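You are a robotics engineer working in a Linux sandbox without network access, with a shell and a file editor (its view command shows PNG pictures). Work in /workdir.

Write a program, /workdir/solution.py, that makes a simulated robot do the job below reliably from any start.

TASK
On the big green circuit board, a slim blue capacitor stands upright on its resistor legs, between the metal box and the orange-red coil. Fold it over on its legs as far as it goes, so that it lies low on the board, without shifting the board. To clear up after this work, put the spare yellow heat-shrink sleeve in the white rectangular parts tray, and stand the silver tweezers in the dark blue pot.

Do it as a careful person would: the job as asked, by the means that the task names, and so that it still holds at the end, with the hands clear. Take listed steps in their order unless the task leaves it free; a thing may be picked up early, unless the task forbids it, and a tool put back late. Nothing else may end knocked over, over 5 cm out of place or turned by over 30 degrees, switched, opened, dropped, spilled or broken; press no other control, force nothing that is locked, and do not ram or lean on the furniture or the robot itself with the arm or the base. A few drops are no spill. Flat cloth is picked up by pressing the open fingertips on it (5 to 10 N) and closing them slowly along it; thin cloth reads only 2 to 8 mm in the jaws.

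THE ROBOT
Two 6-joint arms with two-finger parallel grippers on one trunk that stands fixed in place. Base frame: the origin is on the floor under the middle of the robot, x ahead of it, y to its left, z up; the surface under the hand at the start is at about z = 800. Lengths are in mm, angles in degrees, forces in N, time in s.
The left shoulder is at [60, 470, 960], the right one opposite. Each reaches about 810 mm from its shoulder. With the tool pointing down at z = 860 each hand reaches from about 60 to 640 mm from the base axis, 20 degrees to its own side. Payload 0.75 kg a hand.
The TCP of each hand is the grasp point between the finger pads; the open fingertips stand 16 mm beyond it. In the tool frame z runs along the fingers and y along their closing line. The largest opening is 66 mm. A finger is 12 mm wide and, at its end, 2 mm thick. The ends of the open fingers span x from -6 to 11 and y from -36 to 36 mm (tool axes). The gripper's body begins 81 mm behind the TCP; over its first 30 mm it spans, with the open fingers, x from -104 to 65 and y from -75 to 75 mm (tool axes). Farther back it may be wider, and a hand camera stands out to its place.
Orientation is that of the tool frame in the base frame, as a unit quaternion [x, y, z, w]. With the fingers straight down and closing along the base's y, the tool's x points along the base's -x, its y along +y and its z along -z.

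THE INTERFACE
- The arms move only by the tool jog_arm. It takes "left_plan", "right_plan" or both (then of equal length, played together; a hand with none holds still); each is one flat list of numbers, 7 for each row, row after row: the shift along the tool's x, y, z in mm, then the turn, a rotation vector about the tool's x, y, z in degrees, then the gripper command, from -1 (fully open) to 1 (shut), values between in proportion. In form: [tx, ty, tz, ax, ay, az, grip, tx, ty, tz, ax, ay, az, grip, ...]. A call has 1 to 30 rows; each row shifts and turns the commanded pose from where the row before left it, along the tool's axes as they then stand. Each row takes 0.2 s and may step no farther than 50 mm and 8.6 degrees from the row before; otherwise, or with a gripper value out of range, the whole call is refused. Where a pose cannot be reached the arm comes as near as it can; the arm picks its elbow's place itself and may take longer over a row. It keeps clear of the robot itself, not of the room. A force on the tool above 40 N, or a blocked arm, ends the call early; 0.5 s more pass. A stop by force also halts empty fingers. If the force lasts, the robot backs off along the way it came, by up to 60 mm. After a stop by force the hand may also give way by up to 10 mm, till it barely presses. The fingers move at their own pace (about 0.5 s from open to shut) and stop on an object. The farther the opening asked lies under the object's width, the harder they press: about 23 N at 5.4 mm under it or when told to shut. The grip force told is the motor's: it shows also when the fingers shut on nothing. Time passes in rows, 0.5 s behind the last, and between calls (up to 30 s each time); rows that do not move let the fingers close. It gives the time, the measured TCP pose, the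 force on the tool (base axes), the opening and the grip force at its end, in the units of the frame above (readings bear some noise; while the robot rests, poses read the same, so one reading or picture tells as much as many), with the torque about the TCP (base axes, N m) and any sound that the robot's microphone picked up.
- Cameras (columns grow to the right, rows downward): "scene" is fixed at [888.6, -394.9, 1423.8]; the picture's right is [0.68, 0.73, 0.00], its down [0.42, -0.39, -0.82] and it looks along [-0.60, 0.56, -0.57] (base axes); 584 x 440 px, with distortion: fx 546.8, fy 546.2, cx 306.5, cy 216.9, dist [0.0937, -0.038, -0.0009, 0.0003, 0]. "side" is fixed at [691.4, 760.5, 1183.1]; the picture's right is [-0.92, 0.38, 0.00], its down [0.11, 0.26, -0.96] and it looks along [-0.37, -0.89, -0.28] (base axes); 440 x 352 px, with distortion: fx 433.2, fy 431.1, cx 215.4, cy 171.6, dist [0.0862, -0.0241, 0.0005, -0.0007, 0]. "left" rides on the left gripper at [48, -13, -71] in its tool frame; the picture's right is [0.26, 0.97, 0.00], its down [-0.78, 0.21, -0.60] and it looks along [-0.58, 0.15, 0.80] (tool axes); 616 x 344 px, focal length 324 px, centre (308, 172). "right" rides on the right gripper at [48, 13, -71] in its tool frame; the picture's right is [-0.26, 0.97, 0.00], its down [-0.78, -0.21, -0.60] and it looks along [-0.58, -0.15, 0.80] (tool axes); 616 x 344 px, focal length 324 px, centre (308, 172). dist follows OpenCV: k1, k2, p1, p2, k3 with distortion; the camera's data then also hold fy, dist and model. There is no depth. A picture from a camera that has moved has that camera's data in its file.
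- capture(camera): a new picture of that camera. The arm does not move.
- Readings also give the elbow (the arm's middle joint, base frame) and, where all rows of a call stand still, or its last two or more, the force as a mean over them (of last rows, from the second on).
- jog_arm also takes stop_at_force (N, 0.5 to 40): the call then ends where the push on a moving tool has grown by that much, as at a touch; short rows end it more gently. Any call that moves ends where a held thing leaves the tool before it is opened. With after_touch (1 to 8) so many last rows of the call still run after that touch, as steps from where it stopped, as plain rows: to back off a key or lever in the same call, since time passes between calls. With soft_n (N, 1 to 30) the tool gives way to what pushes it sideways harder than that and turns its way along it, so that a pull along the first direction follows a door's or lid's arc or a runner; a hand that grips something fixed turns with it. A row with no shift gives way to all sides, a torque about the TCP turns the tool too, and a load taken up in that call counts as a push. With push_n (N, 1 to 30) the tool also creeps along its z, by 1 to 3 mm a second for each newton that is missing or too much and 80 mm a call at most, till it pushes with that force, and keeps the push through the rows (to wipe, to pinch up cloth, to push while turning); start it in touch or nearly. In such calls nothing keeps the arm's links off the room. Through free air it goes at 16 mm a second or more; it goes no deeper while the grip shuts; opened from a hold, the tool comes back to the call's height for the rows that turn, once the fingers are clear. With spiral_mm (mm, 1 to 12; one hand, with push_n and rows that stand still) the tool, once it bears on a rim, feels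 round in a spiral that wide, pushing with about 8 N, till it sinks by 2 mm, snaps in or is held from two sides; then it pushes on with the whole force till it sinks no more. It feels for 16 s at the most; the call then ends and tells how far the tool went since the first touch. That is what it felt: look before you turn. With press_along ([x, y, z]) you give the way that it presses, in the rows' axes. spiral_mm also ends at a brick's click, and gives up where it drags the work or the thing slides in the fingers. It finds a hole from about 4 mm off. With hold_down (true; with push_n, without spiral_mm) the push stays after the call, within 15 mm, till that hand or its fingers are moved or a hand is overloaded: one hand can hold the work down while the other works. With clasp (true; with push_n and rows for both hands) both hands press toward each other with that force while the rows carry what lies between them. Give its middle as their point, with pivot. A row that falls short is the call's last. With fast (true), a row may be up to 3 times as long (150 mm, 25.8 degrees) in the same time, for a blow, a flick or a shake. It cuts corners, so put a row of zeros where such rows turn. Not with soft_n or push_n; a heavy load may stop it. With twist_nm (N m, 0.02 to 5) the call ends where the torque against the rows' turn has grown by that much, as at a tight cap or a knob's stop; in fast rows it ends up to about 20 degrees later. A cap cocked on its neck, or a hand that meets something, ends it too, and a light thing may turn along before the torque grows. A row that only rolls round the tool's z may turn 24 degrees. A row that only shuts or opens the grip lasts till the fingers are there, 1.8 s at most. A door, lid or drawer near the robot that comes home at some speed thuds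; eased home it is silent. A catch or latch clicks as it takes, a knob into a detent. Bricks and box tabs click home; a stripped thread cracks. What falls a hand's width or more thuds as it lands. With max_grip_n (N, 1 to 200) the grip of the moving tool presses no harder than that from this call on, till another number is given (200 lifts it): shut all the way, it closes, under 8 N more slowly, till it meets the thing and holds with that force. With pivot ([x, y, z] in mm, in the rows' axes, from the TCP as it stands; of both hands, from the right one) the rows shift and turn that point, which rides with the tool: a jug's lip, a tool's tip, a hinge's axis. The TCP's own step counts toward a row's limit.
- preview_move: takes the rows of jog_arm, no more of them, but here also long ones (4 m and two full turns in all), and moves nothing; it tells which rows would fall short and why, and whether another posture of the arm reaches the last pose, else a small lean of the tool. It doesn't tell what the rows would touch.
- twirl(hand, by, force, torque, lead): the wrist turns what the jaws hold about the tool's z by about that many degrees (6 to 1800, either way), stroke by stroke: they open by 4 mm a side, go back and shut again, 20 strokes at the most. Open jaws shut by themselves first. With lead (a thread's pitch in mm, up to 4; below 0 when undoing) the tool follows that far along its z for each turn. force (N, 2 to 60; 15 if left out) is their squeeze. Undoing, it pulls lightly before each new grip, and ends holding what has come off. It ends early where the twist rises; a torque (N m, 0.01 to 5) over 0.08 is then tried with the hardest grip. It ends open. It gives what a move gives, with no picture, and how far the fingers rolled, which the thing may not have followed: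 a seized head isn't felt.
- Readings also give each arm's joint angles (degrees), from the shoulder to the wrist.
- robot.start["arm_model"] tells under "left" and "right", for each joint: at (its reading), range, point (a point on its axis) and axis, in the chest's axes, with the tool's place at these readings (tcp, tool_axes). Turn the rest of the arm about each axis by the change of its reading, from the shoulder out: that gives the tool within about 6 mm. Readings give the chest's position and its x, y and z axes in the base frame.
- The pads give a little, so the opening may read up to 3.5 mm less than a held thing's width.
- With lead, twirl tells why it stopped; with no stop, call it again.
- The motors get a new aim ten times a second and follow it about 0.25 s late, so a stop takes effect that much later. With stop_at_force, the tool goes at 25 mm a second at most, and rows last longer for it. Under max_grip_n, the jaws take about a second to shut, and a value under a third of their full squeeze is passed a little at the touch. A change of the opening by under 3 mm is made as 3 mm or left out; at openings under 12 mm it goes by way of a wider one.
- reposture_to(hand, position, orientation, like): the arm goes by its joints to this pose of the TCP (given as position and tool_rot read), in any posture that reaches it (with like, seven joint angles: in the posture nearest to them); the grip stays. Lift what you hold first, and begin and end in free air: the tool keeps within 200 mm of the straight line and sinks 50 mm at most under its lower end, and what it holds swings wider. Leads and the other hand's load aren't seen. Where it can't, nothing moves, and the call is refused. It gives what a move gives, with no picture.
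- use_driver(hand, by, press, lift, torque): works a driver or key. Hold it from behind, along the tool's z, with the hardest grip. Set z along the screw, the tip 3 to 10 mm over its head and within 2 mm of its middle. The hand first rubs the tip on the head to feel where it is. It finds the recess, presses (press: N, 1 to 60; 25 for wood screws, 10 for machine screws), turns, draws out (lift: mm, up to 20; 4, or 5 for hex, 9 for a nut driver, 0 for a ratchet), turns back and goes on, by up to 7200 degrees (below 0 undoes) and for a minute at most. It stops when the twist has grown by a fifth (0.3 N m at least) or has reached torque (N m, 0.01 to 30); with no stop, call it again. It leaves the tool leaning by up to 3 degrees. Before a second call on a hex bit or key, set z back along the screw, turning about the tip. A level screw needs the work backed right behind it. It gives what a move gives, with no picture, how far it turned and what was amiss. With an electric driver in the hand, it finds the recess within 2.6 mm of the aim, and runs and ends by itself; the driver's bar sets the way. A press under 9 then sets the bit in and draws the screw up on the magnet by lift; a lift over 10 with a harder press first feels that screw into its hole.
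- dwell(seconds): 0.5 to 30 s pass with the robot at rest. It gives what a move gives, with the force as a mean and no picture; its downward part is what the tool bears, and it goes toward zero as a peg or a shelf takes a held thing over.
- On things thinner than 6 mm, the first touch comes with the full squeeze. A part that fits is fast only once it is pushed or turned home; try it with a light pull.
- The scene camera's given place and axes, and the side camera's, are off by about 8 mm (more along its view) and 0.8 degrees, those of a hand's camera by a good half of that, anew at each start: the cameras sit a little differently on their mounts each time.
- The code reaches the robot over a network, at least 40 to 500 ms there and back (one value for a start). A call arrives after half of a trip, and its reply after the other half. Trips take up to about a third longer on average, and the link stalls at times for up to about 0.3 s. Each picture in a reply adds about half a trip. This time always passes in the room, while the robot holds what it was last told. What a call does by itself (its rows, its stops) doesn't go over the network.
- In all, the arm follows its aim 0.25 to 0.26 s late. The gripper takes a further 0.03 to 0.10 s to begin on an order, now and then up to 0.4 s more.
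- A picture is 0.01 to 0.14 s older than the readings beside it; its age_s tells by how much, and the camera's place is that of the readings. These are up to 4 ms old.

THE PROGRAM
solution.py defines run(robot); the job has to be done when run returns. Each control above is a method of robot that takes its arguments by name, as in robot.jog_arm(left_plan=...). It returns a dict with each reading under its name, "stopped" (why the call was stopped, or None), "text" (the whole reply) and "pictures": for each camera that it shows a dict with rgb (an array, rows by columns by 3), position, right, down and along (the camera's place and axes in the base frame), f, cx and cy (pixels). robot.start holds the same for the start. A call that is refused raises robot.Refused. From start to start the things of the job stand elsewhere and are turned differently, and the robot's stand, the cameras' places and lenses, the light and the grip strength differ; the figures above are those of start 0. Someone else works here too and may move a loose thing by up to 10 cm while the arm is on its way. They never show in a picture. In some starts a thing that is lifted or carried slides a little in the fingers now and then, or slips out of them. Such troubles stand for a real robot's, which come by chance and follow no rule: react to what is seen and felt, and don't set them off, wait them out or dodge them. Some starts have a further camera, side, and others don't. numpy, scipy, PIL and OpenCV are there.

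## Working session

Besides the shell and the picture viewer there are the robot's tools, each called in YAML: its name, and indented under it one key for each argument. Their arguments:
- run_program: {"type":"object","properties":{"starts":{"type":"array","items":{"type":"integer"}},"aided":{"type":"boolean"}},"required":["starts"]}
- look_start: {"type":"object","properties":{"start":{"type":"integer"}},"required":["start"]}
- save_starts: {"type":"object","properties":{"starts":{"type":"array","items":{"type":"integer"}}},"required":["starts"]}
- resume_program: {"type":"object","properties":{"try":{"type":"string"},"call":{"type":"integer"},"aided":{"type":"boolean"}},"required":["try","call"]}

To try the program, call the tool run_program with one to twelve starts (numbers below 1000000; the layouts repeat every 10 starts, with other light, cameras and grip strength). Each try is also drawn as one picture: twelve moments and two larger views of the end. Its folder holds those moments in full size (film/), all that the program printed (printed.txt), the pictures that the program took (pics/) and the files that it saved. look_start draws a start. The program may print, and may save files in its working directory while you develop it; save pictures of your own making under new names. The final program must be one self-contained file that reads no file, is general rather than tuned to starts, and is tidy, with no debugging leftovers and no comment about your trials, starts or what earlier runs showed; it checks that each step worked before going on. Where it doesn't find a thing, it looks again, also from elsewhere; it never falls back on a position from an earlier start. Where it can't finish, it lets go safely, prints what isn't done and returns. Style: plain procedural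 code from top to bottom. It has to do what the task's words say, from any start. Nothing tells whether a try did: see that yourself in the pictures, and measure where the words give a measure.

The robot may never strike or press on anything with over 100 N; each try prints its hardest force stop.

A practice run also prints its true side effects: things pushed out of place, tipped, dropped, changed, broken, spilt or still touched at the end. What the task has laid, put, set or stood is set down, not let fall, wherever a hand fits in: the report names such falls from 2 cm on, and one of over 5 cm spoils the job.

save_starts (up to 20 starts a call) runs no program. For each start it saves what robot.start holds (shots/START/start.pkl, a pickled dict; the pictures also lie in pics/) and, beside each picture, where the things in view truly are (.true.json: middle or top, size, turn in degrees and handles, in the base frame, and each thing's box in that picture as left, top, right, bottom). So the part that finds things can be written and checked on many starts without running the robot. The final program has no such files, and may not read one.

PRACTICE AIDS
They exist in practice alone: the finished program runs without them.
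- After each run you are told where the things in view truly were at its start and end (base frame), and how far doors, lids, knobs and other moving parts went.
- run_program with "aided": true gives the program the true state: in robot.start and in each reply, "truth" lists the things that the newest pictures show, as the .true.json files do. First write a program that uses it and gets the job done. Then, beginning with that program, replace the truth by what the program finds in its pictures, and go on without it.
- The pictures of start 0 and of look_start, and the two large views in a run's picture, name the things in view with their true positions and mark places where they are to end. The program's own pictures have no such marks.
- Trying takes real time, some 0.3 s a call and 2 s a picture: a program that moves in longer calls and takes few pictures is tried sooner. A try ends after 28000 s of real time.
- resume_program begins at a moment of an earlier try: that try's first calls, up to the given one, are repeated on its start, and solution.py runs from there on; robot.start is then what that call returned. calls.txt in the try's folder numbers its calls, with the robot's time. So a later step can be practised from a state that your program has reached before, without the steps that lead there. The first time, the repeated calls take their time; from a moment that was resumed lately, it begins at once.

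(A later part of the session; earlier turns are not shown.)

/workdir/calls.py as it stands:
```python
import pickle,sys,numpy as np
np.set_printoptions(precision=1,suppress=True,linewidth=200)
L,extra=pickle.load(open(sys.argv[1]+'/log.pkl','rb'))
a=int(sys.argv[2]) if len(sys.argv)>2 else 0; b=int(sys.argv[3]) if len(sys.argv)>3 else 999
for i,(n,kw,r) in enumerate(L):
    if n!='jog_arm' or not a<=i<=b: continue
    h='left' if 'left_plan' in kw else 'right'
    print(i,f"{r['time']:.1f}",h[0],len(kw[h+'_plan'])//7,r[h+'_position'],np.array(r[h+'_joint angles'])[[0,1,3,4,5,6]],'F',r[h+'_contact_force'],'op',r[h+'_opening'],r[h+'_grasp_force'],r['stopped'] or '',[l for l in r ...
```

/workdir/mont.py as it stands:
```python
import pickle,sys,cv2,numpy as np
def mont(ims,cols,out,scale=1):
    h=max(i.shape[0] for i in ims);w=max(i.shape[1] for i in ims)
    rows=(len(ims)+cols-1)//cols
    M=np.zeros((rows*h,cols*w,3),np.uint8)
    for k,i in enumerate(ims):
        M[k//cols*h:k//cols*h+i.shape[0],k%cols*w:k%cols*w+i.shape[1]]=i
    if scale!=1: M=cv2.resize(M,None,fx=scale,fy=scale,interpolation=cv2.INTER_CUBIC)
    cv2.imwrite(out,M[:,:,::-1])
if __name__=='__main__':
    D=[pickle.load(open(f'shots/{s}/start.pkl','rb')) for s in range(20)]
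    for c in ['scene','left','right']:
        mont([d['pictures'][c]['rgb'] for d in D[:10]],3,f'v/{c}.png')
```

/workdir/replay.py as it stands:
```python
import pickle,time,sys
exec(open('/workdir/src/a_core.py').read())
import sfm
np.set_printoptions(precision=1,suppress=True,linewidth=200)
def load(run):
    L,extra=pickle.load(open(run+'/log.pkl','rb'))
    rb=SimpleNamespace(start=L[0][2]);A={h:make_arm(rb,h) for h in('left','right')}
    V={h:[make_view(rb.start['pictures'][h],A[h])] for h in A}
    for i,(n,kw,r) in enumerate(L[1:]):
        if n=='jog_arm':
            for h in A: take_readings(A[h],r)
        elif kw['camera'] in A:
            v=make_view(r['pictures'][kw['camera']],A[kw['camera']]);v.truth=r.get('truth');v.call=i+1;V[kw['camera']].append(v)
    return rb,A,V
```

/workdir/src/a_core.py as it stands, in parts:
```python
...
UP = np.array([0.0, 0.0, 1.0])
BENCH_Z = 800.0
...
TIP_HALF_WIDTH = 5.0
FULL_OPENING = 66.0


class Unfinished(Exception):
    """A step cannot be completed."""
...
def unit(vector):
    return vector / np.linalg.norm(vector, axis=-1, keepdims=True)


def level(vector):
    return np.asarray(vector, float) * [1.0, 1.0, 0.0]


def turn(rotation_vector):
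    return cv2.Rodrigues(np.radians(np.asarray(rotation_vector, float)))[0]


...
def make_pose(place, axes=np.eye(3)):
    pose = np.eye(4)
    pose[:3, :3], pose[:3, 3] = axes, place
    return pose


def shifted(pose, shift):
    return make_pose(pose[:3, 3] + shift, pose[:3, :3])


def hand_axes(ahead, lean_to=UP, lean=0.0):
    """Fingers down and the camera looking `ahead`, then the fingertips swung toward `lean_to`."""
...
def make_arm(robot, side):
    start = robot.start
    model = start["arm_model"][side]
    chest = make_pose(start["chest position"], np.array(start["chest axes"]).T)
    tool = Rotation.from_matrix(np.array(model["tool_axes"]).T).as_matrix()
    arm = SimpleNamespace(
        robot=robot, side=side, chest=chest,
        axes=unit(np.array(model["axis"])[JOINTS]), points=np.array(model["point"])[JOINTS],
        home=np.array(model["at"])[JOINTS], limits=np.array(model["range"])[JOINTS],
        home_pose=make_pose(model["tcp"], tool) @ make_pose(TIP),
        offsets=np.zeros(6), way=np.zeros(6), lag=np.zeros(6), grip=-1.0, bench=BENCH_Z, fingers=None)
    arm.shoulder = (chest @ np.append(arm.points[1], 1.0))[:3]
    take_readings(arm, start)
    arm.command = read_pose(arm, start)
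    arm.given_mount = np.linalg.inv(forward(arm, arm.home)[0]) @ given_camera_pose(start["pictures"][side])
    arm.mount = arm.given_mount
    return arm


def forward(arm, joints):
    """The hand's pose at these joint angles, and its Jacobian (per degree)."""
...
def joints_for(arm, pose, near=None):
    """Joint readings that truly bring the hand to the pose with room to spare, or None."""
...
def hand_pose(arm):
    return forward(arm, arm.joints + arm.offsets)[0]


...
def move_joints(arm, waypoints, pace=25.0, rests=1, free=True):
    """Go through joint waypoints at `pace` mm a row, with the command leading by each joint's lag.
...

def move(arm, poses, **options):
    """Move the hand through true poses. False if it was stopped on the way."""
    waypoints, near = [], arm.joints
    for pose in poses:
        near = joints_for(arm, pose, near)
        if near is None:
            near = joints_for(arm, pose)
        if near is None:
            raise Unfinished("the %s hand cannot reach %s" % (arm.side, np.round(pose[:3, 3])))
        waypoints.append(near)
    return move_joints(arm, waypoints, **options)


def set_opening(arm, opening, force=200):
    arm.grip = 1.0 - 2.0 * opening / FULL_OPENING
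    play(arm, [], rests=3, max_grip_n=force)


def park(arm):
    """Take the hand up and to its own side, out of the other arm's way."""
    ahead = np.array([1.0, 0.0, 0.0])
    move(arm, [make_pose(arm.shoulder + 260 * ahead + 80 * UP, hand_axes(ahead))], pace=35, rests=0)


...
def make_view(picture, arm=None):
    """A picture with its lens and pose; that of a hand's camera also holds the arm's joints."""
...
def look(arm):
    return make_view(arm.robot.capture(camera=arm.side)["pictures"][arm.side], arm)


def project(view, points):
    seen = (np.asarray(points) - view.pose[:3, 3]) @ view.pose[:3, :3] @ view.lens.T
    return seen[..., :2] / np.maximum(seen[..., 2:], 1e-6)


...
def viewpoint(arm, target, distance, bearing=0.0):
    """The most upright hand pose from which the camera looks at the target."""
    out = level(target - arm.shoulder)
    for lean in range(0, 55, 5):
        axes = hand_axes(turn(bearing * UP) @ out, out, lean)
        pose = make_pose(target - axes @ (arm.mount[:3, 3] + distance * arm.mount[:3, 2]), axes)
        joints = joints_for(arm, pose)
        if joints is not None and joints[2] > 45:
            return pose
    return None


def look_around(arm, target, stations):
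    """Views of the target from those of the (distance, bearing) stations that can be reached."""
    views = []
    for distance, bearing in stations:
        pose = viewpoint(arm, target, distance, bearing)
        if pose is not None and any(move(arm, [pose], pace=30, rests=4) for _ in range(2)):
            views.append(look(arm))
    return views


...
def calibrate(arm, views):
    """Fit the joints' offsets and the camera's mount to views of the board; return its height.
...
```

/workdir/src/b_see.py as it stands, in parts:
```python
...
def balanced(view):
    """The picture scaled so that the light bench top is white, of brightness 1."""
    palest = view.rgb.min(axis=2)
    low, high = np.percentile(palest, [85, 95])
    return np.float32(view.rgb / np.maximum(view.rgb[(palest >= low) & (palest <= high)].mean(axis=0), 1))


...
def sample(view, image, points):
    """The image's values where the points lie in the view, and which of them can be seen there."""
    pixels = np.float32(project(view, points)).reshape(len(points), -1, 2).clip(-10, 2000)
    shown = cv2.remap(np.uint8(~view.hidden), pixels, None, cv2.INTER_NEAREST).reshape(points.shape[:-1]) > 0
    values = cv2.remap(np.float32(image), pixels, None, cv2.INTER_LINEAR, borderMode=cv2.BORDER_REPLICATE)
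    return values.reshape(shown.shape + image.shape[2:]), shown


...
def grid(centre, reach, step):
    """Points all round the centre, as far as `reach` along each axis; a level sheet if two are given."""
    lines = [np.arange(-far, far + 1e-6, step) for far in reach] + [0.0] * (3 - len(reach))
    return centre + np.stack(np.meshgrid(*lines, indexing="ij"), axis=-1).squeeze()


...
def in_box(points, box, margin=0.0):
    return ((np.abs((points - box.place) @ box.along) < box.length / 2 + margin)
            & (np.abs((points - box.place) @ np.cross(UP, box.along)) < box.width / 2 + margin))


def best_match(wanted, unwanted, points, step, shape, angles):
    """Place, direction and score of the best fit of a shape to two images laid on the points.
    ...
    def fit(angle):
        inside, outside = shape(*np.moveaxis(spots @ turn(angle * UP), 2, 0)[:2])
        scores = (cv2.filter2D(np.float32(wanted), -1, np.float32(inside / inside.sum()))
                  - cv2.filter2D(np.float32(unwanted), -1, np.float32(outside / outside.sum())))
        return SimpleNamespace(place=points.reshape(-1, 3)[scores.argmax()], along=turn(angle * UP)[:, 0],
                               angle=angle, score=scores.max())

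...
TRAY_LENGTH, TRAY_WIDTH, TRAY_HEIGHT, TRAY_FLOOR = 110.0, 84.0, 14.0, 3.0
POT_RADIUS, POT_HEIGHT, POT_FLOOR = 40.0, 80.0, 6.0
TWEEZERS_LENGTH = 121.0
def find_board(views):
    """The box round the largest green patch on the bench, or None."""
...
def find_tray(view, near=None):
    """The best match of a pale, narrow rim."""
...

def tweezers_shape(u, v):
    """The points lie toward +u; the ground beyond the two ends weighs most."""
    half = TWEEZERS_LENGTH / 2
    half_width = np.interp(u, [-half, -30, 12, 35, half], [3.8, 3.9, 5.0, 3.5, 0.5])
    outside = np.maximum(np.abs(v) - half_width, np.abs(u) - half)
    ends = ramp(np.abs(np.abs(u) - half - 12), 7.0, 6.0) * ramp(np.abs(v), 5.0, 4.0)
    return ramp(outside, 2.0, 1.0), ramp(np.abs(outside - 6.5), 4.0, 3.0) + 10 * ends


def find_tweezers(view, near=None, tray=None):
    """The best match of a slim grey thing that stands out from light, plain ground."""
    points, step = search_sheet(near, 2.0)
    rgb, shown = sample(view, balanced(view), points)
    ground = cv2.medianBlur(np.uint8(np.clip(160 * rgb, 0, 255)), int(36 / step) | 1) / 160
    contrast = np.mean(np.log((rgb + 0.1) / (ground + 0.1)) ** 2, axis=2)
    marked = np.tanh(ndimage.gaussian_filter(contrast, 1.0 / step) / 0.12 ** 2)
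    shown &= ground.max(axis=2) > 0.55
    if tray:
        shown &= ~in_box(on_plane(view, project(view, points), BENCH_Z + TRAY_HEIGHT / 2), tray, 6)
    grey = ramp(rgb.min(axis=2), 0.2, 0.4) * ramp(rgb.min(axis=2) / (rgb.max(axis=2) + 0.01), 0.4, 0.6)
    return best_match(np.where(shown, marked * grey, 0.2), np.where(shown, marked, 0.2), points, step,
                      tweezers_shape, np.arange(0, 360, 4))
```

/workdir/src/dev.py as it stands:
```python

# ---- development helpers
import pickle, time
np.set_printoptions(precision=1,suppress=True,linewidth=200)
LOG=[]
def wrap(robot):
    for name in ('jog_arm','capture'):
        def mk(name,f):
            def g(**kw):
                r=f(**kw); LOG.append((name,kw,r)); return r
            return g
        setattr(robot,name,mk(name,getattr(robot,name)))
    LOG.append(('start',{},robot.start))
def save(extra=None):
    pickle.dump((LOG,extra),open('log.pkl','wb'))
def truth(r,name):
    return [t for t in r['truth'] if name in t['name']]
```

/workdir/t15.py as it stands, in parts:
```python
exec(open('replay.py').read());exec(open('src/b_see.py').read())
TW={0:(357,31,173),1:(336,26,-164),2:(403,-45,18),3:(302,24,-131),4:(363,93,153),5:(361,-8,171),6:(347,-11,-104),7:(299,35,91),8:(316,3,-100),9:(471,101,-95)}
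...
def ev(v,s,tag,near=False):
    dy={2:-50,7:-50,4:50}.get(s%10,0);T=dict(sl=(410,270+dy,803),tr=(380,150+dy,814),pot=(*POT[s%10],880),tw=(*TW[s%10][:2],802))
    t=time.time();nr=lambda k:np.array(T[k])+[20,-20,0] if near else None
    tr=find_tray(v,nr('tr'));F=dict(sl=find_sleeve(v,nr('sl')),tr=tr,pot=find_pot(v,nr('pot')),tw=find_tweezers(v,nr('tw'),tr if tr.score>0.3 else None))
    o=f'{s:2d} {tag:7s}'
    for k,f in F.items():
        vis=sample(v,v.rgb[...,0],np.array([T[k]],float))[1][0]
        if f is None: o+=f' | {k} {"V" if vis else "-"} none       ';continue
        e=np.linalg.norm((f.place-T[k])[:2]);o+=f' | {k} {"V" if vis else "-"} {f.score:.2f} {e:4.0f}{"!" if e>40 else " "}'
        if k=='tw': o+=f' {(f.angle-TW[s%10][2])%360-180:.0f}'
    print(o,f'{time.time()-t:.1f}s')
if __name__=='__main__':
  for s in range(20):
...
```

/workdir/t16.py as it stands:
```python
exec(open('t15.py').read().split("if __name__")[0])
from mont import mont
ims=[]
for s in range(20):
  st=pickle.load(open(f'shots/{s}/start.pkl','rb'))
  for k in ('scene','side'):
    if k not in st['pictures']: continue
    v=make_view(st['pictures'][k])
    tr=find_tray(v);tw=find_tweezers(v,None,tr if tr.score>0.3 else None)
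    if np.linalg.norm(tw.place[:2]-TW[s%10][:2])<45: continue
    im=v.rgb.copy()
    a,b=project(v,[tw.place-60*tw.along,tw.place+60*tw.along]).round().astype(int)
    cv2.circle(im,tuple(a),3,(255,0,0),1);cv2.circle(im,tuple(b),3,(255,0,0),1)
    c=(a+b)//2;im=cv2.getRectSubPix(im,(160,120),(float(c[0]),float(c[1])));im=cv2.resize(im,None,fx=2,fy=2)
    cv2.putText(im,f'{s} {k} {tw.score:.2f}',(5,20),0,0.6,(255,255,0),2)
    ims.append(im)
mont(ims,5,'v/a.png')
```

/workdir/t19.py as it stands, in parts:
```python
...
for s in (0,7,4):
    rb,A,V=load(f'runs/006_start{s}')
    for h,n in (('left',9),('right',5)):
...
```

View /workdir/v/a.png

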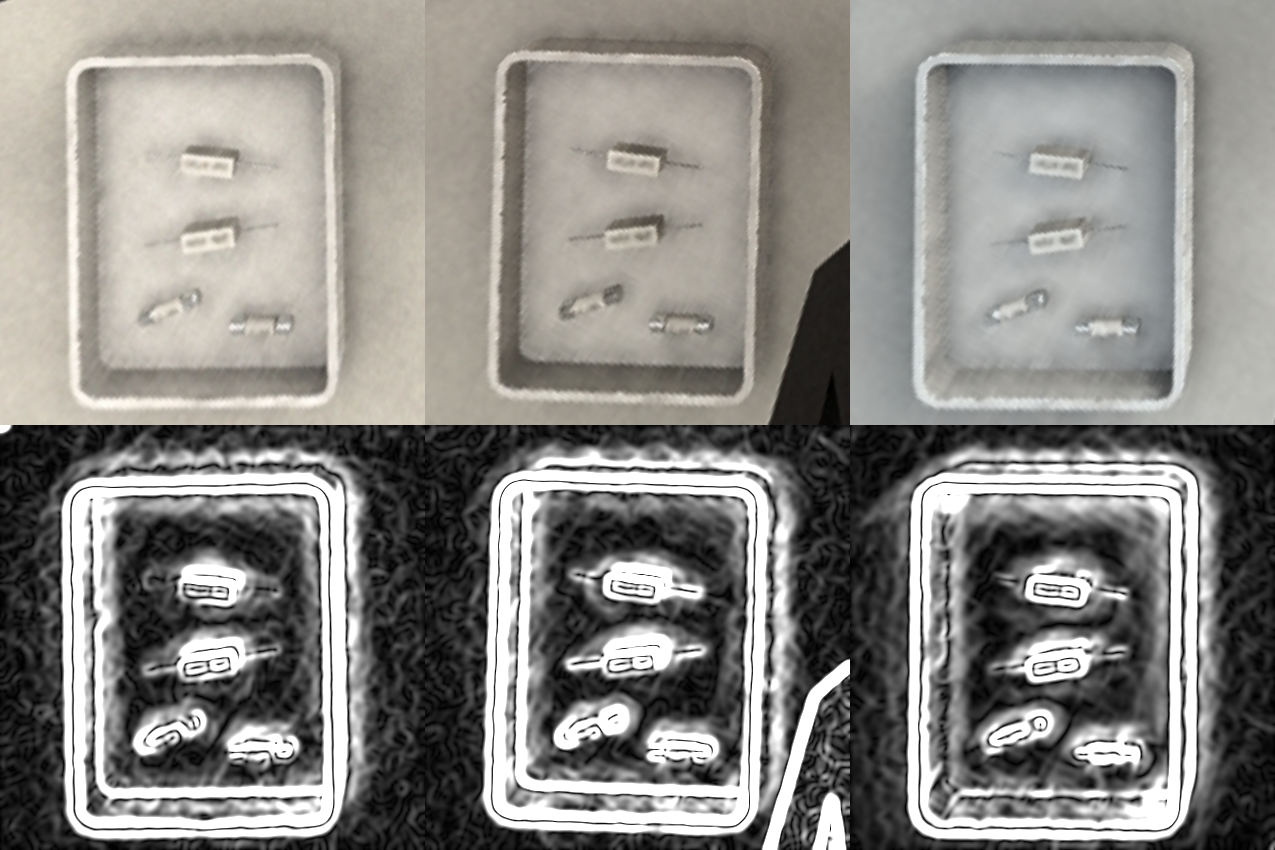

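```bash
cd /workdir && python3 - <<'E'
s=open('src/a_core.py').read()
s=s.replace('''FULL_OPENING = 66.0
''','''HAND_LENGTH = 216.0                     # from the wrist to the fingertips
FULL_OPENING = 66.0
WELL_BENT = 50.0                        # at a straighter elbow, friction reads as a large force on the tool
CLEAR_HEIGHT = 125.0                    # of the fingertips over the bench, to pass over all that stands there
''')
i=s.index('def move(arm');j=s.index('def set_opening')
s=s[:i]+'''def move(arm, poses, free=True, **options):
    """Move the hand through true poses. False if it was stopped on the way.

    In free air a nearly straight arm lifts both its links and then lowers both, as that reads the least force.
    """
    waypoints = [arm.joints]
    for pose in poses:
        last = waypoints[-1]
        goal = joints_for(arm, pose, last)
        if goal is None:
            goal = joints_for(arm, pose)
        if goal is None:
            raise Unfinished("the %s hand cannot reach %s" % (arm.side, np.round(pose[:3, 3])))
        shoulder, elbow = (goal - last)[1:3]
        if free and shoulder * elbow < -2.0 and min(last[2], goal[2]) < WELL_BENT - 5:
            bent = last + (goal - last) * np.clip((WELL_BENT - last[2]) / elbow, 0.0, 1.0)
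            first, second = (last, bent) if elbow > 0 else (bent, goal)
            lifted = (first + second) / 2
            lifted[1:3] = np.minimum(first, second)[1:3] - 0.5
            waypoints += [lifted, bent] if elbow > 0 else [bent, lifted]
        waypoints.append(goal)
    return move_joints(arm, waypoints[1:], free=free, **options)


def settle(arm, pose, tolerance=1.0):
    """Correct the hand's place in free air till it is close to the pose."""
    for _ in range(3):
        if np.linalg.norm(hand_pose(arm)[:3, 3] - pose[:3, 3]) > tolerance:
            move(arm, [pose], pace=8, rests=3)


def raised(arm, pose, height):
    """The pose at no less than this height over the bench, drawn in so that the elbow stays bent."""
    pose = shifted(pose, max(0.0, BENCH_Z + height - pose[2, 3]) * UP)
    to_wrist = pose[:3, 3] - HAND_LENGTH * pose[:3, 2] - arm.shoulder
    return shifted(pose, -max(0.0, np.linalg.norm(to_wrist) - 572.0) * unit(level(to_wrist)))


def travel(arm, pose, height=CLEAR_HEIGHT, rests=3):
    """Go up to a height, across, and down to the pose; once more if the arm is stopped on the way."""
    return any(move(arm, [raised(arm, hand_pose(arm), height), raised(arm, pose, height), pose], pace=30, rests=rests)
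               for _ in range(2))


def clearance(pose, opening, points):
    """How far the nearest of the points is from the fingers, rail, camera and motor of a hand."""
    x, y, z = ((points - pose[:3, 3]) @ pose[:3, :3]).T
    taper = 0.36 * np.clip(-z, 0.0, 60.0)
    parts = [(np.abs(x) - TIP_HALF_WIDTH - taper, np.abs(y) - opening / 2 - 2 - taper, z),
             (np.abs(x) - 35, np.abs(y) - 75, z + 97),
             (np.abs(x - 48) - 14, np.abs(y) - 27, z + 78),
             (np.abs(x + 68) - 39, np.abs(y) - 27, z + 100)]
    return np.max(parts, axis=1).min()


'''+s[j:]
s=s.replace('''    move(arm, [make_pose(arm.shoulder + 260 * ahead + 80 * UP, hand_axes(ahead))], pace=35, rests=0)''',
'''    if not travel(arm, make_pose(arm.shoulder + 260 * ahead + 80 * UP, hand_axes(ahead)), 170, rests=0):
        raise Unfinished("the %s arm is blocked" % arm.side)''')
s=s.replace('joints[2] > 45:','joints[2] > WELL_BENT:')
s=s.replace('''def look_around(arm, target, stations):''','''def look_around(arm, target, stations, height=CLEAR_HEIGHT):''')
s=s.replace('''any(move(arm, [pose], pace=30, rests=4) for _ in range(2))''','''travel(arm, pose, height, rests=4)''')
s=s.replace('''def project(view''','''def fixed_views(robot):
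    names = [name for name in ("scene", "side") if name in robot.start["pictures"]]
    return [make_view(robot.capture(camera=name)["pictures"][name]) for name in names]


def project(view''')
s=s.replace(", bench=BENCH_Z, fingers",", fingers")
open('src/a_core.py','w').write(s)

s=open('src/b_see.py').read()
s=s.replace('''def find_tweezers(view, near=None, tray=None):''','''def find_tweezers(view, near=None):''')
s=s.replace('''    if tray:
''','''    tray = find_tray(view, near)
    if tray.score > 0.3:
''')
s=s.replace('''angle=angle, score=scores.max())''','''score=scores.max(), angle=angle)''')
s+='''

def find_room(view, tray):
    """The place and direction on the tray's floor that leave the sleeve the most room."""
    points = grid(level(tray.place) + (BENCH_Z + TRAY_FLOOR + 2) * UP, [70, 70], 1.0)
    light, shown = sample(view, np.log(balanced(view).mean(axis=2) + 0.05), points)
    free = shown & in_box(points, tray, -6) & (ndimage.gaussian_gradient_magnitude(light, 1.0) < 0.05)
    room = ndimage.distance_transform_edt(free)
    return best_match(room, 0 * room, points, 1.0, sleeve_shape, np.arange(0, 180, 15))
'''
open('src/b_see.py','w').write(s)
E
sed -i 's/,tr if tr.score>0.3 else None//' t15.py t16.py
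cat > src/d_tidy.py <<'E'


# ---------------------------------------------------------------- clearing up

SLEEVE = SimpleNamespace(name="sleeve", find=find_sleeve, least=0.55, opening=24.0, force=7.0, width=2.0,
                         hold_at=0.0, look_from=20.0, ways=(1, -1))
TWEEZERS = SimpleNamespace(name="tweezers", find=find_tweezers, least=0.55, opening=23.0, force=200.0, width=3.0,
                           hold_at=-39.0, look_from=85.0, ways=(1,))
TRAY = SimpleNamespace(name="tray", find=find_tray, least=0.45)
POT = SimpleNamespace(name="pot", find=find_pot, least=0.8)


def places_to_look(arm, kind, guess):
    """Where a thing was seen last, where the fixed cameras suggest it, and then the bench piece by piece."""
    if guess is not None:
        yield guess
    park(arm)
    for match in sorted(map(kind.find, fixed_views(arm.robot)), key=lambda match: -match.score):
        yield match.place
    for x, y in product((400, 280, 520), (0, 130, -130, 260, -260, 390, -390)):
        yield np.array([x, y, BENCH_Z])


def search(arm, kind, guess=None):
    """Find a thing in the middle of a close view of this hand's camera."""
    for place in places_to_look(arm, kind, guess):
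        for bearing in (0, 10, 50, -50):
            for view in look_around(arm, place, [(290, bearing)]):
                match = kind.find(view, place)
                match.view = view
                if match.score > kind.least and np.linalg.norm(level(match.place - place)) < 35:
                    return match
                place = match.place if match.score > 0.6 * kind.least else None
            if place is None:
                break
    raise Unfinished("the %s cannot be found" % kind.name)


def outline_points(tray, pot):
    """Points on the tray's rim and on the pot's wall, for the hand to keep clear of."""
    ring = np.array([turn(angle * UP)[:, 0] for angle in range(0, 360, 6)])
    wall = [pot.place + POT_RADIUS * ring - depth * UP for depth in range(0, 80, 10)]
    half_sides = np.array([tray.along / (TRAY_LENGTH / 2), np.cross(UP, tray.along) / (TRAY_WIDTH / 2)])
    return np.vstack(wall + [tray.place + ring / np.abs(ring @ half_sides.T).max(axis=1, keepdims=True)])


def best_pose(arm, poses, opening, obstacles):
    """Of poses listed with their costs, the one that the hand reaches best and with room round it, or None."""
    rated = []
    for cost, pose in poses:
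        room = clearance(pose, opening, obstacles)
        joints = joints_for(arm, pose) if room > 1 else None
        if joints is not None:
            strain = max(0, WELL_BENT - joints[2], joints[2] - 135) + max(0, 20 - abs(joints[4])) + abs(joints[5]) / 40
            rated.append((cost + strain + 3 * max(0, 10 - room), pose))
    return min(rated, key=lambda pair: pair[0], default=(np.inf, None))


def grasp_pose(arm, kind, thing, obstacles):
    """The cost and pose of a grasp across the thing's width, with the fingertips on the bench."""
    place = level(thing.place + kind.hold_at * thing.along) + BENCH_Z * UP
    poses = []
    for way, lean, skew in product(kind.ways, (0, -12, 12, -24, 24, -36, 36), (0, -10, 10)):
        ahead = turn(skew * UP) @ thing.along * -way
        poses.append((1.5 * abs(lean) + 2 * abs(skew), make_pose(place, hand_axes(ahead, ahead, lean))))
    return best_pose(arm, poses, kind.opening, obstacles)


def is_holding(arm, kind):
    return kind.width < arm.opening < 14.0


def pick_up(arm, kind, thing, obstacles):
    """Take a thing off the bench after a last look from right over it. The grasp's pose, or None."""
    height = CLEAR_HEIGHT
    for _ in range(3):
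        pose = grasp_pose(arm, kind, thing, obstacles)[1]
        if pose is None:
            raise Unfinished("the %s hand cannot get at the %s" % (arm.side, kind.name))
        over = raised(arm, shifted(pose, kind.look_from * unit(level(pose[:3, 0]))), 45)
        if clearance(over, FULL_OPENING, obstacles) < 15:
            over = raised(arm, over, 100)
        if not travel(arm, over, height, rests=4):
            return None
        seen = kind.find(look(arm), thing.place)
        if seen.score < 0.8 * kind.least:
            return None
        still = np.linalg.norm(seen.place - thing.place) < 12 and abs(seen.along @ thing.along) > 0.98
        thing.place, thing.along = seen.place, seen.along
        if still:
            break
    else:
        return None
    pose = grasp_pose(arm, kind, thing, obstacles)[1]
    if pose is None:
        return None
    set_opening(arm, kind.opening)
    travel(arm, shifted(pose, 12 * UP), over[2, 3] - BENCH_Z)
    settle(arm, shifted(pose, 12 * UP), 2.0)
    move(arm, [shifted(pose, -5 * UP)], pace=5, rests=2, free=False)
    set_opening(arm, 0.0, kind.force)
    grasp = hand_pose(arm)
    move(arm, [raised(arm, grasp, 30)], pace=10, rests=2)
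    return grasp if is_holding(arm, kind) else None


def let_go(arm, way_out):
    """Open the fingers just enough, draw them back, and open them fully."""
    set_opening(arm, max(arm.opening + 8.0, 14.0))
    move(arm, [shifted(hand_pose(arm), way_out)], pace=12, rests=0)
    set_opening(arm, FULL_OPENING)


def lay_in_tray(arm, grasp, room, obstacles):
    """Carry the sleeve low to the free place in the tray and set it down there."""
    lying = unit(level(grasp[:3, 0]))
    poses = []
    for way, lean in product((1, -1), (0, 12, 24, 36)):
        swing = np.degrees(np.arctan2(np.cross(lying, way * room.along)[2], way * lying @ room.along))
        out = np.cross(unit(level(room.place - arm.shoulder)), UP)
        axes = turn(lean * out) @ turn(swing * UP) @ grasp[:3, :3]
        poses.append((1.5 * lean, make_pose(level(room.place) + (BENCH_Z + TRAY_FLOOR) * UP, axes)))
    pose = best_pose(arm, poses, 14.0, obstacles[obstacles[:, 2] > BENCH_Z + TRAY_HEIGHT + 1])[1]
    if pose is None:
        raise Unfinished("the %s hand cannot reach into the tray" % arm.side)
    path = np.linspace(grasp[:3, 3], pose[:3, 3], 12)
    in_the_way = np.linalg.norm(level(path[:, None] - obstacles[obstacles[:, 2] > BENCH_Z + 30]), axis=2).min() < 70
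    over = shifted(pose, 22 * UP)
    if not travel(arm, over, CLEAR_HEIGHT if in_the_way else 30) or not is_holding(arm, SLEEVE):
        return
    settle(arm, over, 2.0)
    move(arm, [shifted(pose, -2 * UP)], pace=5, rests=2, free=False)
    let_go(arm, 40 * UP)


def standing_pose(arm, foot, pointing, pot, obstacles):
    """The cost and pose in which held tweezers stand on the pot's floor; their foot and way are in the hand's axes."""
    floor = level(pot.place) + (BENCH_Z + POT_FLOOR + 4) * UP
    dip = np.degrees(np.arctan2(pointing[2], pointing[0]))
    poses = []
    for slant, bearing, aside in product((15, 8, 22), range(-60, 61, 20), (0, -10, 10)):
        ahead = turn(bearing * UP) @ unit(level(pot.place - arm.shoulder))
        axes = hand_axes(ahead, ahead, 90 - slant - dip)
        poses.append((abs(slant - 15) / 2 + abs(bearing) / 10 + abs(aside), make_pose(floor + aside * ahead - axes @ foot, axes)))
    return best_pose(arm, poses, 16.0, obstacles)


def stand_in_pot(arm, grasp, tweezers, pot, obstacles):
    """Turn the held tweezers points down over the pot, lower them to its floor and let go."""
    foot = (tweezers.place + TWEEZERS_LENGTH / 2 * tweezers.along - grasp[:3, 3]) @ grasp[:3, :3] * [1, 0, 1]
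    pose = standing_pose(arm, foot, tweezers.along @ grasp[:3, :3], pot, obstacles)[1]
    if pose is None:
        raise Unfinished("the %s hand cannot reach into the pot" % arm.side)
    over = shifted(pose, (POT_HEIGHT + 20) * UP)
    if not travel(arm, over, over[2, 3] - BENCH_Z + 30) or not is_holding(arm, TWEEZERS):
        return
    settle(arm, over, 4.0)
    move(arm, [shifted(pose, height * UP) for height in (70, 40, 15)], pace=12, rests=2)
    move(arm, [pose], pace=5, rests=3, free=False)
    set_opening(arm, 26.0)
    move(arm, [shifted(pose, 30 * UP - 15 * pose[:3, 2]), shifted(pose, 80 * UP - 25 * pose[:3, 2])], pace=12, rests=0)
    set_opening(arm, FULL_OPENING)
E
cat > e10.py <<'E'
def tell(robot,arm,tag,name):
    r=robot.capture(camera='scene')
    print(tag,hand_pose(arm)[:3,3],'q',arm.joints,'op',arm.opening,arm.reply['stopped'],[(t['name'],t['centre']) for t in truth(r,name)])
def run(robot):
    wrap(robot)
    try: go(robot)
    finally: save()
def go(robot):
    left,right=make_arm(robot,'left'),make_arm(robot,'right')
    V0=[make_view(p,{'left':left,'right':right}.get(k)) for k,p in robot.start['pictures'].items()]
    board=find_board(V0)
    park(left)
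    R=[v for v in V0 if v.arm is right]+look_around(right,board.place,[(480,0),(400,-30),(350,0),(400,35)])
    calibrate(right,R)
    pot=search(right,POT);print('pot',pot.place,pot.score)
    park(right)
    V=[v for v in V0 if v.arm is left]+look_around(left,board.place,[(400,0),(330,35),(300,0),(330,-35)])
    calibrate(left,V)
    tray=search(left,TRAY);room=find_room(tray.view,tray);print('tray',tray.place,tray.score,room.place,room.along,room.score)
    ob=outline_points(tray,pot)
    sl=None
    for k in range(3):
        sl=search(left,SLEEVE,sl and sl.place);print('sleeve',sl.place,sl.score)
        g=pick_up(left,SLEEVE,sl,ob);tell(robot,left,'picked','wide heat');robot.capture(camera='left')
        if g is not None: break
        let_go(left,20*UP)
    print('grasp',g[:3,3])
    lay_in_tray(left,g,room,ob);tell(robot,left,'laid','wide heat')
    sl=search(left,SLEEVE,room.place);print('sleeve',sl.place,sl.score)
    tw=search(left,TWEEZERS);print('tw',tw.place,tw.along,tw.score)
    cost=lambda a: grasp_pose(a,TWEEZERS,tw,ob)[0]+standing_pose(a,np.array([100.,0,0]),np.array([1.,0,0]),pot,ob)[0]
    print('costs',cost(left),cost(right))
    arm=min((left,right),key=cost)
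    if arm is right: park(left)
    pot=search(arm,POT,pot.place);print('pot',pot.place,pot.score);ob=outline_points(tray,pot)
    for k in range(3):
        tw=search(arm,TWEEZERS,tw.place);print('tw',tw.place,tw.along,tw.score)
        g=pick_up(arm,TWEEZERS,tw,ob);tell(robot,arm,'picked','curved');robot.capture(camera=arm.side)
        if g is not None: break
        let_go(arm,20*UP)
    print('grasp',g[:3,3])
    stand_in_pot(arm,g,tw,pot,ob);tell(robot,arm,'stood','curved')
    look_around(arm,pot.place,[(260,0),(260,50)],200)
    park(arm)
E
cat src/a_core.py src/b_see.py src/d_tidy.py src/dev.py e10.py > solution.py; python3 -c "import solution"; python3 - <<'E'
import json;print(json.load(open('/workdir/shots/0/pics/000_scene.true.json'))[:3] if isinstance(json.load(open('/workdir/shots/0/pics/000_scene.true.json')),list) else list(json.load(open('/workdir/shots/0/pics/000_scene.true.json')).items())[:2])
E
```

```text
[('time_s', 0.0), ('things', [{'name': 'upright blue capacitor', 'centre': [663.0, 161.0, 824.0], 'handles': [[663.0, 162.0, 828.0]], 'moves': 'turns', 'axis': [0.0, 1.0, 0.0], 'pivot': [663.0, 157.0, 806.0], 'now': -0.0, 'shut_open': [0.0, 68.0], 'box': [481, 316, 489, 334]}, {'name': 'wide heat-shrink sleeve', 'centre': [410.0, 270.0, 803.0], 'size': [7.0, 7.0, 32.0], 'yaw': -90.0, 'tilt': 90, 'foot_top_z': [800.0, 807.0], 'box': [385, 228, 401, 239]}, {'name': 'white parts tray', 'top': [380.0, 150.0, 803.0], 'size': [76.0, 102.0], 'yaw': -90.0}, {'name': 'curved tweezers', 'centre': [357.0, 31.0, 801.0], 'size': [121.0, 10.0, 2.0], 'yaw': 173.0, 'tilt': 0, 'foot_top_z': [800.0, 802.0], 'box': [255, 258, 294, 301]}, {'name': 'tool pot', 'centre': [443.0, -106.0, 840.0], 'size': [80.0, 80.0, 80.0], 'yaw': 17.0, 'tilt': 0, 'foot_top_z': [800.0,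 880.0], 'box': [207, 292, 268, 375]}, {'name': 'tweezers leaf', 'centre': [357.0, 31.0, 805.0], 'moves': 'turns', 'axis': [-0.11, -0.99, 0.0], 'pivot': [318.0, 36.0, 802.0], 'now': 5.0, 'shut_open': [5.0, 0.0], 'box': [261, 265, 294, 296]}, {'name': 'cement resistor', 'centre': [362.0, 150.0, 806.0], 'size': [45.0, 6.0, 6.0], 'yaw': -96.0, 'tilt': 0, 'foot_top_z': [803.0, 809.0], 'box': [319, 243, 337, 252]}, {'name': 'cement resistor', 'centre': [386.0, 150.0, 806.0], 'size': [45.0, 6.0, 6.0], 'yaw': -82.0, 'tilt': 0, 'foot_top_z': [803.0, 809.0], 'box': [331, 248, 345, 260]}, {'name': 'one-amp ceramic fuse', 'centre': [416.0, 166.0, 806.0], 'size': [20.0, 5.0, 5.0], 'yaw': -90.0, 'tilt': 0, 'foot_top_z': [803.0, 808.0], 'box': [352, 255, 362, 262]}, {'name': 'white parts tray', 'centre': [380.0, 150.0, 807.0], 'size': [84.0, 110.0, 14.0], 'yaw': -90.0, 'tilt': 0, 'foot_top_z': [800.0, 814.0], 'box': [299, 227, 374, 280]}, {'name': 'two-amp ceramic fuse', 'centre': [410.0, 136.0, 806.0], 'size': [20.0, 5.0, 5.0], 'yaw': -70.0, 'tilt': 0, 'foot_top_z': [803.0, 808.0], 'box': [339, 260, 346, 269]}, {'name': 'fine heat-shrink sleeve', 'centre': [510.0, -2.0, 803.0], 'size': [2.0, 2.0, 22.0], 'yaw': -15.0, 'tilt': 90, 'foot_top_z': [802.0, 804.0]}, {'name': 'wide heat-shrink sleeve', 'centre': [534.0, -72.0, 805.0], 'size': [7.0, 7.0, 32.0], 'yaw': -80.0, 'tilt': 90, 'foot_top_z': [802.0, 809.0], 'box': [290, 367, 312, 384]}, {'name': 'thin heat-shrink sleeve', 'centre': [538.0, -2.0, 803.0], 'size': [3.0, 3.0, 26.0], 'yaw': -70.0, 'tilt': 90, 'foot_top_z': [802.0, 805.0], 'box': [331, 346, 348, 356]}, {'name': 'solid-core audio wire', 'centre': [581.0, -122.0, 803.0], 'size': [79.0, 20.0, 2.0], 'yaw': -90.0, 'tilt': 0, 'foot_top_z': [802.0, 803.0], 'box': [277, 399, 314,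 447]}, {'name': 'processor chip', 'centre': [600.0, 8.0, 811.0], 'size': [52.0, 15.0, 3.0], 'yaw': -90.0, 'tilt': 0, 'foot_top_z': [810.0, 813.0], 'box': [360, 356, 393, 385]}])]
```

run_program:
  starts: [0]
  aided: true

```text
start 0: the program crashed; ended at 144 s after 73 calls; force stops 0; side effects: none; picture: runs/012_start0/film.png
truly, at the start (base frame, mm): upright blue capacitor middle [663.0, 161.0, 824.0], turned to -0.0 degrees (shut 0.0, open 68.0); wide heat-shrink sleeve middle [410.0, 270.0, 803.0], turned -90.0 degrees; white parts tray top [380.0, 150.0, 803.0], turned -90.0 degrees; curved tweezers middle [357.0, 31.0, 801.0], turned 173.0 degrees; tool pot middle [443.0, -106.0, 840.0], turned 17.0 degrees; tweezers leaf middle [357.0, 31.0, 805.0], turned to 5.0 degrees (shut 5.0, open 0.0); cement resistor middle [362.0, 150.0, 806.0], turned -96.0 degrees; cement resistor middle [386.0, 150.0, 806.0], turned -82.0 degrees; one-amp ceramic fuse middle [416.0, 166.0, 806.0], turned -90.0 degrees; white parts tray middle [380.0, 150.0, 807.0], turned -90.0 degrees; two-amp ceramic fuse middle [410.0, 136.0, 806.0], turned -70.0 degrees; fine heat-shrink sleeve middle [510.0, -2.0, 803.0], turned -15.0 degrees; wide heat-shrink sleeve middle [534.0, -72.0, 805.0], turned -80.0 degrees; thin heat-shrink sleeve middle [538.0, -2.0, 803.0], turned -70.0 degrees; solid-core audio wire middle [581.0, -122.0, 803.0], turned -90.0 degrees; processor chip middle [600.0, 8.0, 811.0], turned -90.0 degrees
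truly, at the end (base frame, mm): upright blue capacitor middle [663.0, 161.0, 824.0], turned to -0.0 degrees (shut 0.0, open 68.0); wide heat-shrink sleeve middle [410.0, 269.0, 804.0], turned -89.0 degrees; white parts tray top [380.0, 150.0, 803.0], turned -90.0 degrees; curved tweezers middle [357.0, 31.0, 801.0], turned 173.0 degrees; tool pot middle [443.0, -106.0, 840.0], turned 17.0 degrees; one-amp ceramic fuse middle [416.0, 166.0, 806.0], turned -90.0 degrees; cement resistor middle [386.0, 150.0, 806.0], turned -82.0 degrees; white parts tray middle [380.0, 150.0, 807.0], turned -90.0 degrees; cement resistor middle [362.0, 150.0, 806.0], turned -96.0 degrees; two-amp ceramic fuse middle [410.0, 136.0, 806.0], turned -70.0 degrees; flux brush middle [559.0, 395.0, 807.0], turned -28.0 degrees; video chip middle [609.0, 172.0, 811.0], turned -90.0 degrees; tweezers leaf middle [357.0, 31.0, 805.0], turned to 5.0 degrees (shut 5.0, open 0.0); phase trimmer wheel middle [636.0, 100.0, 810.0], turned to -0.0 degrees (shut -130.0, open 130.0); solvent dish middle [650.0, 435.0, 815.0], turned -90.0 degrees; bus buffer chip middle [629.0, 70.0, 811.0], turned -90.0 degrees
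truly, parts that move: upright blue capacitor turns from 0 (shut) to 68 (open) degrees: -0 at the start, -0 to -0 on the way, -0 at the end; tweezers leaf turns from 5 (shut) to 0 (open) degrees: 5 at the start, 5 to 5 on the way, 5 at the end; board power switch slides from 0 (shut) to 6 (open) mm: 0 at the start, 0 to 0 on the way, 0 at the end; reset button slides from 0 (shut) to 2 (open) mm: -0 at the start, -0 to -0 on the way, -0 at the end; phase trimmer wheel turns from -130 (shut) to 130 (open) degrees: -0 at the start, -0 to -0 on the way, -0 at the end; hue trimmer wheel turns from -130 (shut) to 130 (open) degrees: -0 at the start, -0 to -0 on the way, -0 at the end
pot [ 447. -114.  880.] 0.9233223
tray [379. 160. 814.] 0.84493256 [361. 137. 805.] [ 1. -0.  0.] 11.586541
sleeve [407.  280.  803.5] 0.71378785
picked [407.3 278.5 830.3] q [ 28.8  19.9 105.7   2.7  52.8  33.7] op 0.0 None [('wide heat-shrink sleeve', [410.0, 270.0, 803.0])]
sleeve [407.  280.  803.5] 0.7318627
picked [406.3 278.5 828.3] q [ 28.7  19.9 106.2   2.9  52.2  33.9] op 0.0 None [('wide heat-shrink sleeve', [410.0, 270.0, 803.0])]
sleeve [407.  280.  803.5] 0.7212372
picked [407.5 276.3 828.8] q [ 29.   20.3 105.4   2.7  52.8  33.7] op 0.4 None [('wide heat-shrink sleeve', [410.0, 269.0, 804.0])]
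Traceback (most recent call last):
  File "solution.py", line 822, in run
    try: go(robot)
         ~~^^^^^^^
  File "solution.py", line 843, in go
    print('grasp',g[:3,3])
                  ~^^^^^^
TypeError: 'NoneType' object is not subscriptable
```

```bash
cd /workdir && python3 calls.py runs/012_start0 28 75; cat > lastpics.py <<'E'
import pickle,sys,cv2
from mont import mont
L,_=pickle.load(open(sys.argv[1]+'/log.pkl','rb'));a,b=int(sys.argv[2]),int(sys.argv[3]);cams=sys.argv[4].split(',') if len(sys.argv)>4 else None
ims=[]
for i,(n,kw,r) in enumerate(L):
    if n=='capture' and a<=i<=b and (not cams or kw['camera'] in cams):
        im=r['pictures'][kw['camera']]['rgb'].copy();cv2.putText(im,str(i),(5,20),0,0.6,(255,0,0),2);ims.append(im)
mont(ims,min(3,len(ims)),'v/a.png')
E
python3 lastpics.py runs/012_start0 30 48 left
```

```text
29 63.3 l 15 [329.1, 460.4, 1060.1] [ -0.6 -17.9 108.7   3.6  87.9   2.4] F [2.5, -1.4, -6.4] op 66.1 0.1  
32 67.8 l 14 [283.4, 296.9, 973.4] [ 35.9 -12.9 120.9   2.7  70.4  10. ] F [1.5, 1.6, 6.1] op 66.1 0.1  
34 72.0 l 15 [389.4, 268.2, 860.4] [ 30.1  15.6 109.6   3.4  54.   34.8] F [2.1, -1.0, 5.1] op 66.1 0.0  
36 74.1 l 3 [389.0, 268.4, 859.9] [ 30.1  15.6 109.7   3.4  54.   34.6] F [0.7, -1.6, 4.2] op 23.6 0.1  
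37 76.7 l 10 [411.5, 269.8, 829.4] [ 28.6  21.5 107.3   2.9  49.7  33.2] F [2.2, -1.6, 6.0] op 23.6 0.1  
38 78.6 l 7 [412.4, 269.6, 816.2] [ 28.6  23.3 107.6   2.7  47.7  33.7] F [-7.1, 3.1, 16.1] op 23.2 0.0  
39 84.6 l 3 [412.6, 268.3, 816.1] [ 28.7  23.3 107.6   3.   47.5  33.4] F [-8.9, 3.3, 17.4] op 20.5 6.3  
40 86.6 l 7 [413.5, 267.7, 847.4] [ 28.7  19.9 105.8   2.7  52.7  33.7] F [5.9, -3.5, -7.6] op 0.0 0.0  
43 88.1 l 3 [413.8, 267.5, 847.9] [ 28.7  19.8 105.8   2.8  52.7  33.7] F [-0.6, 0.0, -6.9] op 14.1 0.0  
44 89.1 l 2 [413.6, 267.0, 866.4] [ 28.7  18.  104.4   2.8  56.1  33.7] F [-1.4, -1.7, -9.9] op 14.1 0.0  
45 90.7 l 3 [414.2, 266.9, 868.7] [ 28.6  17.8 104.3   2.9  56.4  33.3] F [-0.7, 0.6, -8.3] op 65.4 0.1  
46 94.0 l 14 [283.6, 302.6, 976.3] [ 35.1 -14.2 121.6   2.6  70.1   9.3] F [11.1, -6.9, 1.3] op 65.4 0.1  
48 98.3 l 15 [393.3, 265.5, 862.3] [ 30.2  15.9 108.7   3.2  54.1  35.3] F [2.0, 0.5, 5.9] op 65.4 0.0  
50 100.3 l 3 [393.3, 265.4, 861.7] [ 30.2  15.9 108.9   3.3  53.9  35.5] F [1.6, -1.2, 5.3] op 23.9 0.1  
51 102.9 l 10 [412.5, 269.3, 828.2] [ 28.6  21.9 107.    2.8  49.8  33.4] F [-0.5, 0.2, 4.9] op 23.9 0.1  
52 104.9 l 7 [412.8, 268.7, 816.2] [ 28.6  23.4 107.4   2.9  47.6  33.4] F [1.2, 1.0, 19.0] op 23.6 0.1  
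53 111.3 l 3 [412.8, 269.2, 816.2] [ 28.6  23.2 107.7   2.9  47.3  33.7] F [-4.4, 5.1, 14.9] op 22.8 6.1  
54 113.3 l 7 [412.6, 267.9, 845.4] [ 28.7  19.9 106.3   2.9  52.2  33.9] F [-0.8, 1.2, -7.9] op 0.0 0.0  
57 114.9 l 3 [412.7, 267.7, 846.3] [ 28.7  19.8 106.2   2.9  52.3  33.9] F [0.9, -0.4, -7.4] op 14.1 0.0  
58 115.8 l 2 [412.6, 267.2, 865.7] [ 28.7  17.9 104.9   2.9  55.7  34. ] F [0.2, 0.2, -9.0] op 14.1 0.1  
59 117.4 l 3 [413.3, 266.8, 868.2] [ 28.8  17.5 104.8   2.8  55.7  33.7] F [4.5, -2.1, -6.2] op 65.4 0.0  
60 120.8 l 14 [281.5, 302.4, 976.3] [ 35.4 -14.2 121.7   2.6  70.5   9.7] F [10.7, -6.6, 0.0] op 65.4 0.1  
62 125.0 l 15 [394.1, 267.9, 860.6] [ 29.9  15.9 109.2   3.   53.4  35.2] F [2.2, -0.5, 5.8] op 65.4 0.0  
64 127.1 l 3 [393.3, 268.3, 859.0] [ 29.9  15.9 109.5   3.1  53.1  35.2] F [-0.3, 0.6, 4.5] op 23.9 0.1  
65 129.7 l 10 [413.1, 267.9, 827.9] [ 28.7  22.  107.    3.1  49.4  33. ] F [2.5, -2.3, 5.3] op 23.9 0.1  
66 131.6 l 7 [412.8, 268.7, 816.1] [ 28.8  23.4 107.3   2.6  47.9  33.7] F [-5.3, 3.8, 11.8] op 23.6 0.1  
67 137.6 l 3 [413.2, 266.3, 816.4] [ 29.   23.4 107.4   2.8  47.4  33.7] F [0.5, -1.4, 15.1] op 18.2 5.5  
68 139.6 l 7 [413.7, 265.5, 845.9] [ 29.   20.3 105.5   2.7  52.7  33.8] F [0.8, -0.2, -8.7] op 0.4 0.1  
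71 141.2 l 3 [414.9, 265.1, 848.0] [ 29.   20.  105.5   2.5  52.6  33.9] F [-0.7, 0.7, -8.5] op 14.4 0.0  
72 142.1 l 2 [415.4, 264.8, 867.1] [ 29.1  17.8 104.6   2.2  55.2  34.4] F [0.5, 0.2, -8.8] op 14.4 0.1  
73 143.7 l 3 [415.6, 264.4, 869.0] [ 29.1  17.8 104.3   2.3  55.7  34. ] F [2.5, -0.8, -8.1] op 66.1 0.1  
```

View /workdir/v/a.png

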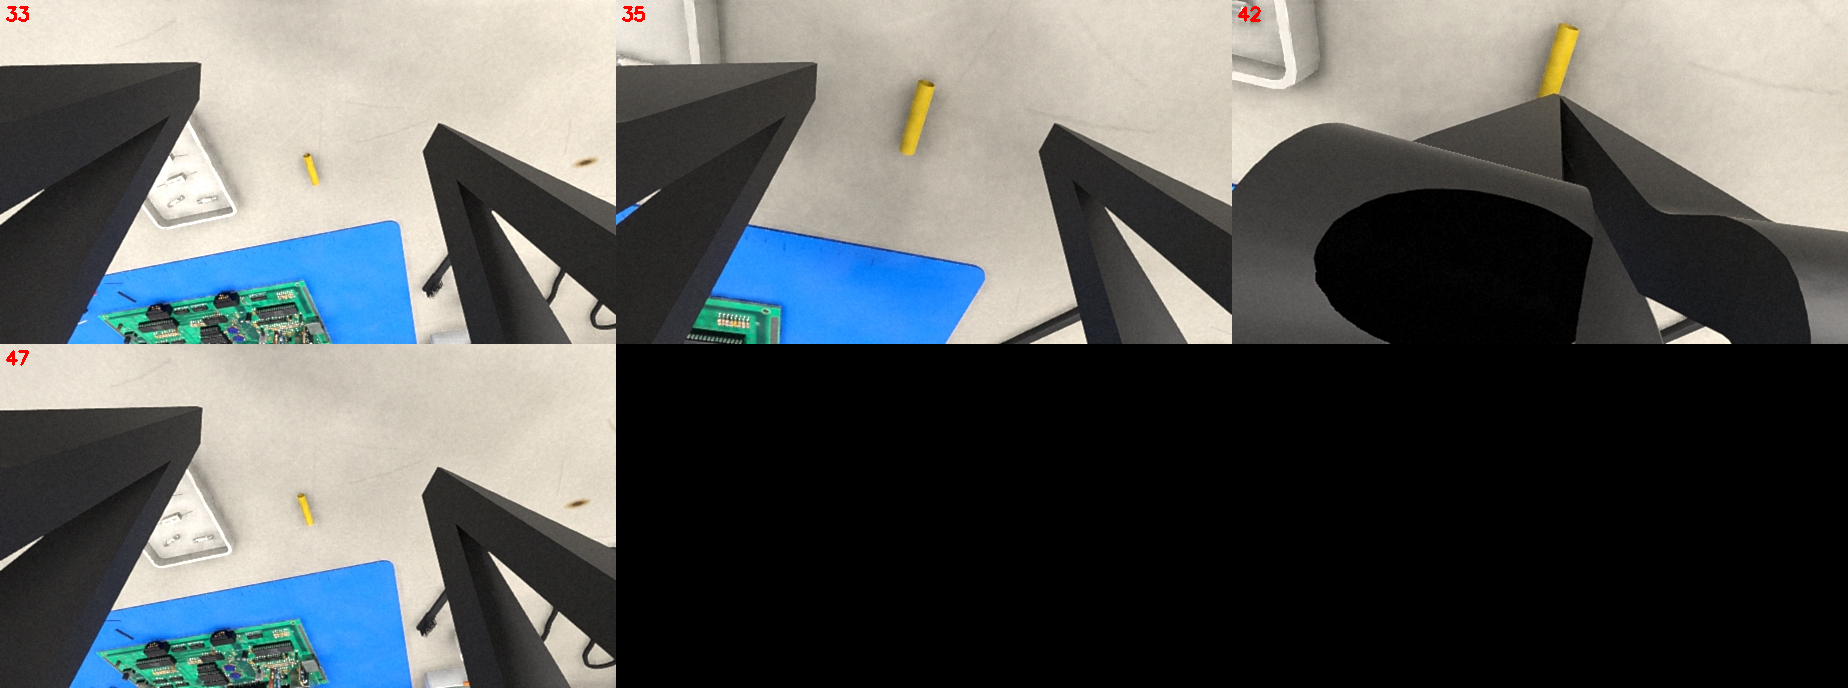

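```bash
cd /workdir && cat > t21.py <<'E'
exec(open('t15.py').read().split("if __name__")[0])
from mont import mont
ims=[]
def show(v,near):
    tr=find_tray(v,near)
    pts=grid(level(tr.place)+805*UP,[70,70],0.5)
    light=sample(v,np.log(balanced(v).mean(axis=2)+0.05),pts)[0]
    e=np.abs(ndimage.gaussian_filter(light,1.5)-ndimage.gaussian_filter(light,5))
    ims.append(np.uint8(sample(v,v.rgb,pts)[0]))
    ims.append(np.uint8(np.clip(e/0.04*255,0,255))[...,None].repeat(3,2))
    free=in_box(pts,tr,-5)&(e<0.02)
    room=ndimage.distance_transform_edt(free)*0.5
    m=best_match(np.sqrt(room),0*room,pts,0.5,sleeve_shape,np.arange(0,180,15));print(m.place-tr.place,m.angle,m.score**2)
    ims.append(np.uint8(np.clip(room*16,0,255))[...,None].repeat(3,2))
for s in (0,7,4):
    rb,A,V=load(f'runs/006_start{s}');h='left';dy={2:-50,7:-50,4:50}.get(s%10,0)
    calibrate(A[h],V[h][:5])
    v=V[h][-2];v.pose=forward(A[h],v.joints+A[h].offsets)[0]@A[h].mount;v.hidden=A[h].fingers
    show(v,np.array([380,150+dy,0]))
rb,A,V=load('runs/012_start0');calibrate(A[h],V[h][:5]);v=V[h][5];v.pose=forward(A[h],v.joints+A[h].offsets)[0]@A[h].mount;v.hidden=A[h].fingers
show(v,np.array([380,150,0]))
mont(ims[0::3]+ims[1::3]+ims[2::3],4,'v/a.png')
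E
python3 t21.py
```

```text
[-32.5 -14.5  -9. ] 115.0 5.2728686
[-34.   9.  -9.] 85.0 5.706084
[ 7.5 23.5 -9. ] 170.0 5.2914553
[-29.  -18.5  -9. ] 125.0 6.4518337
```

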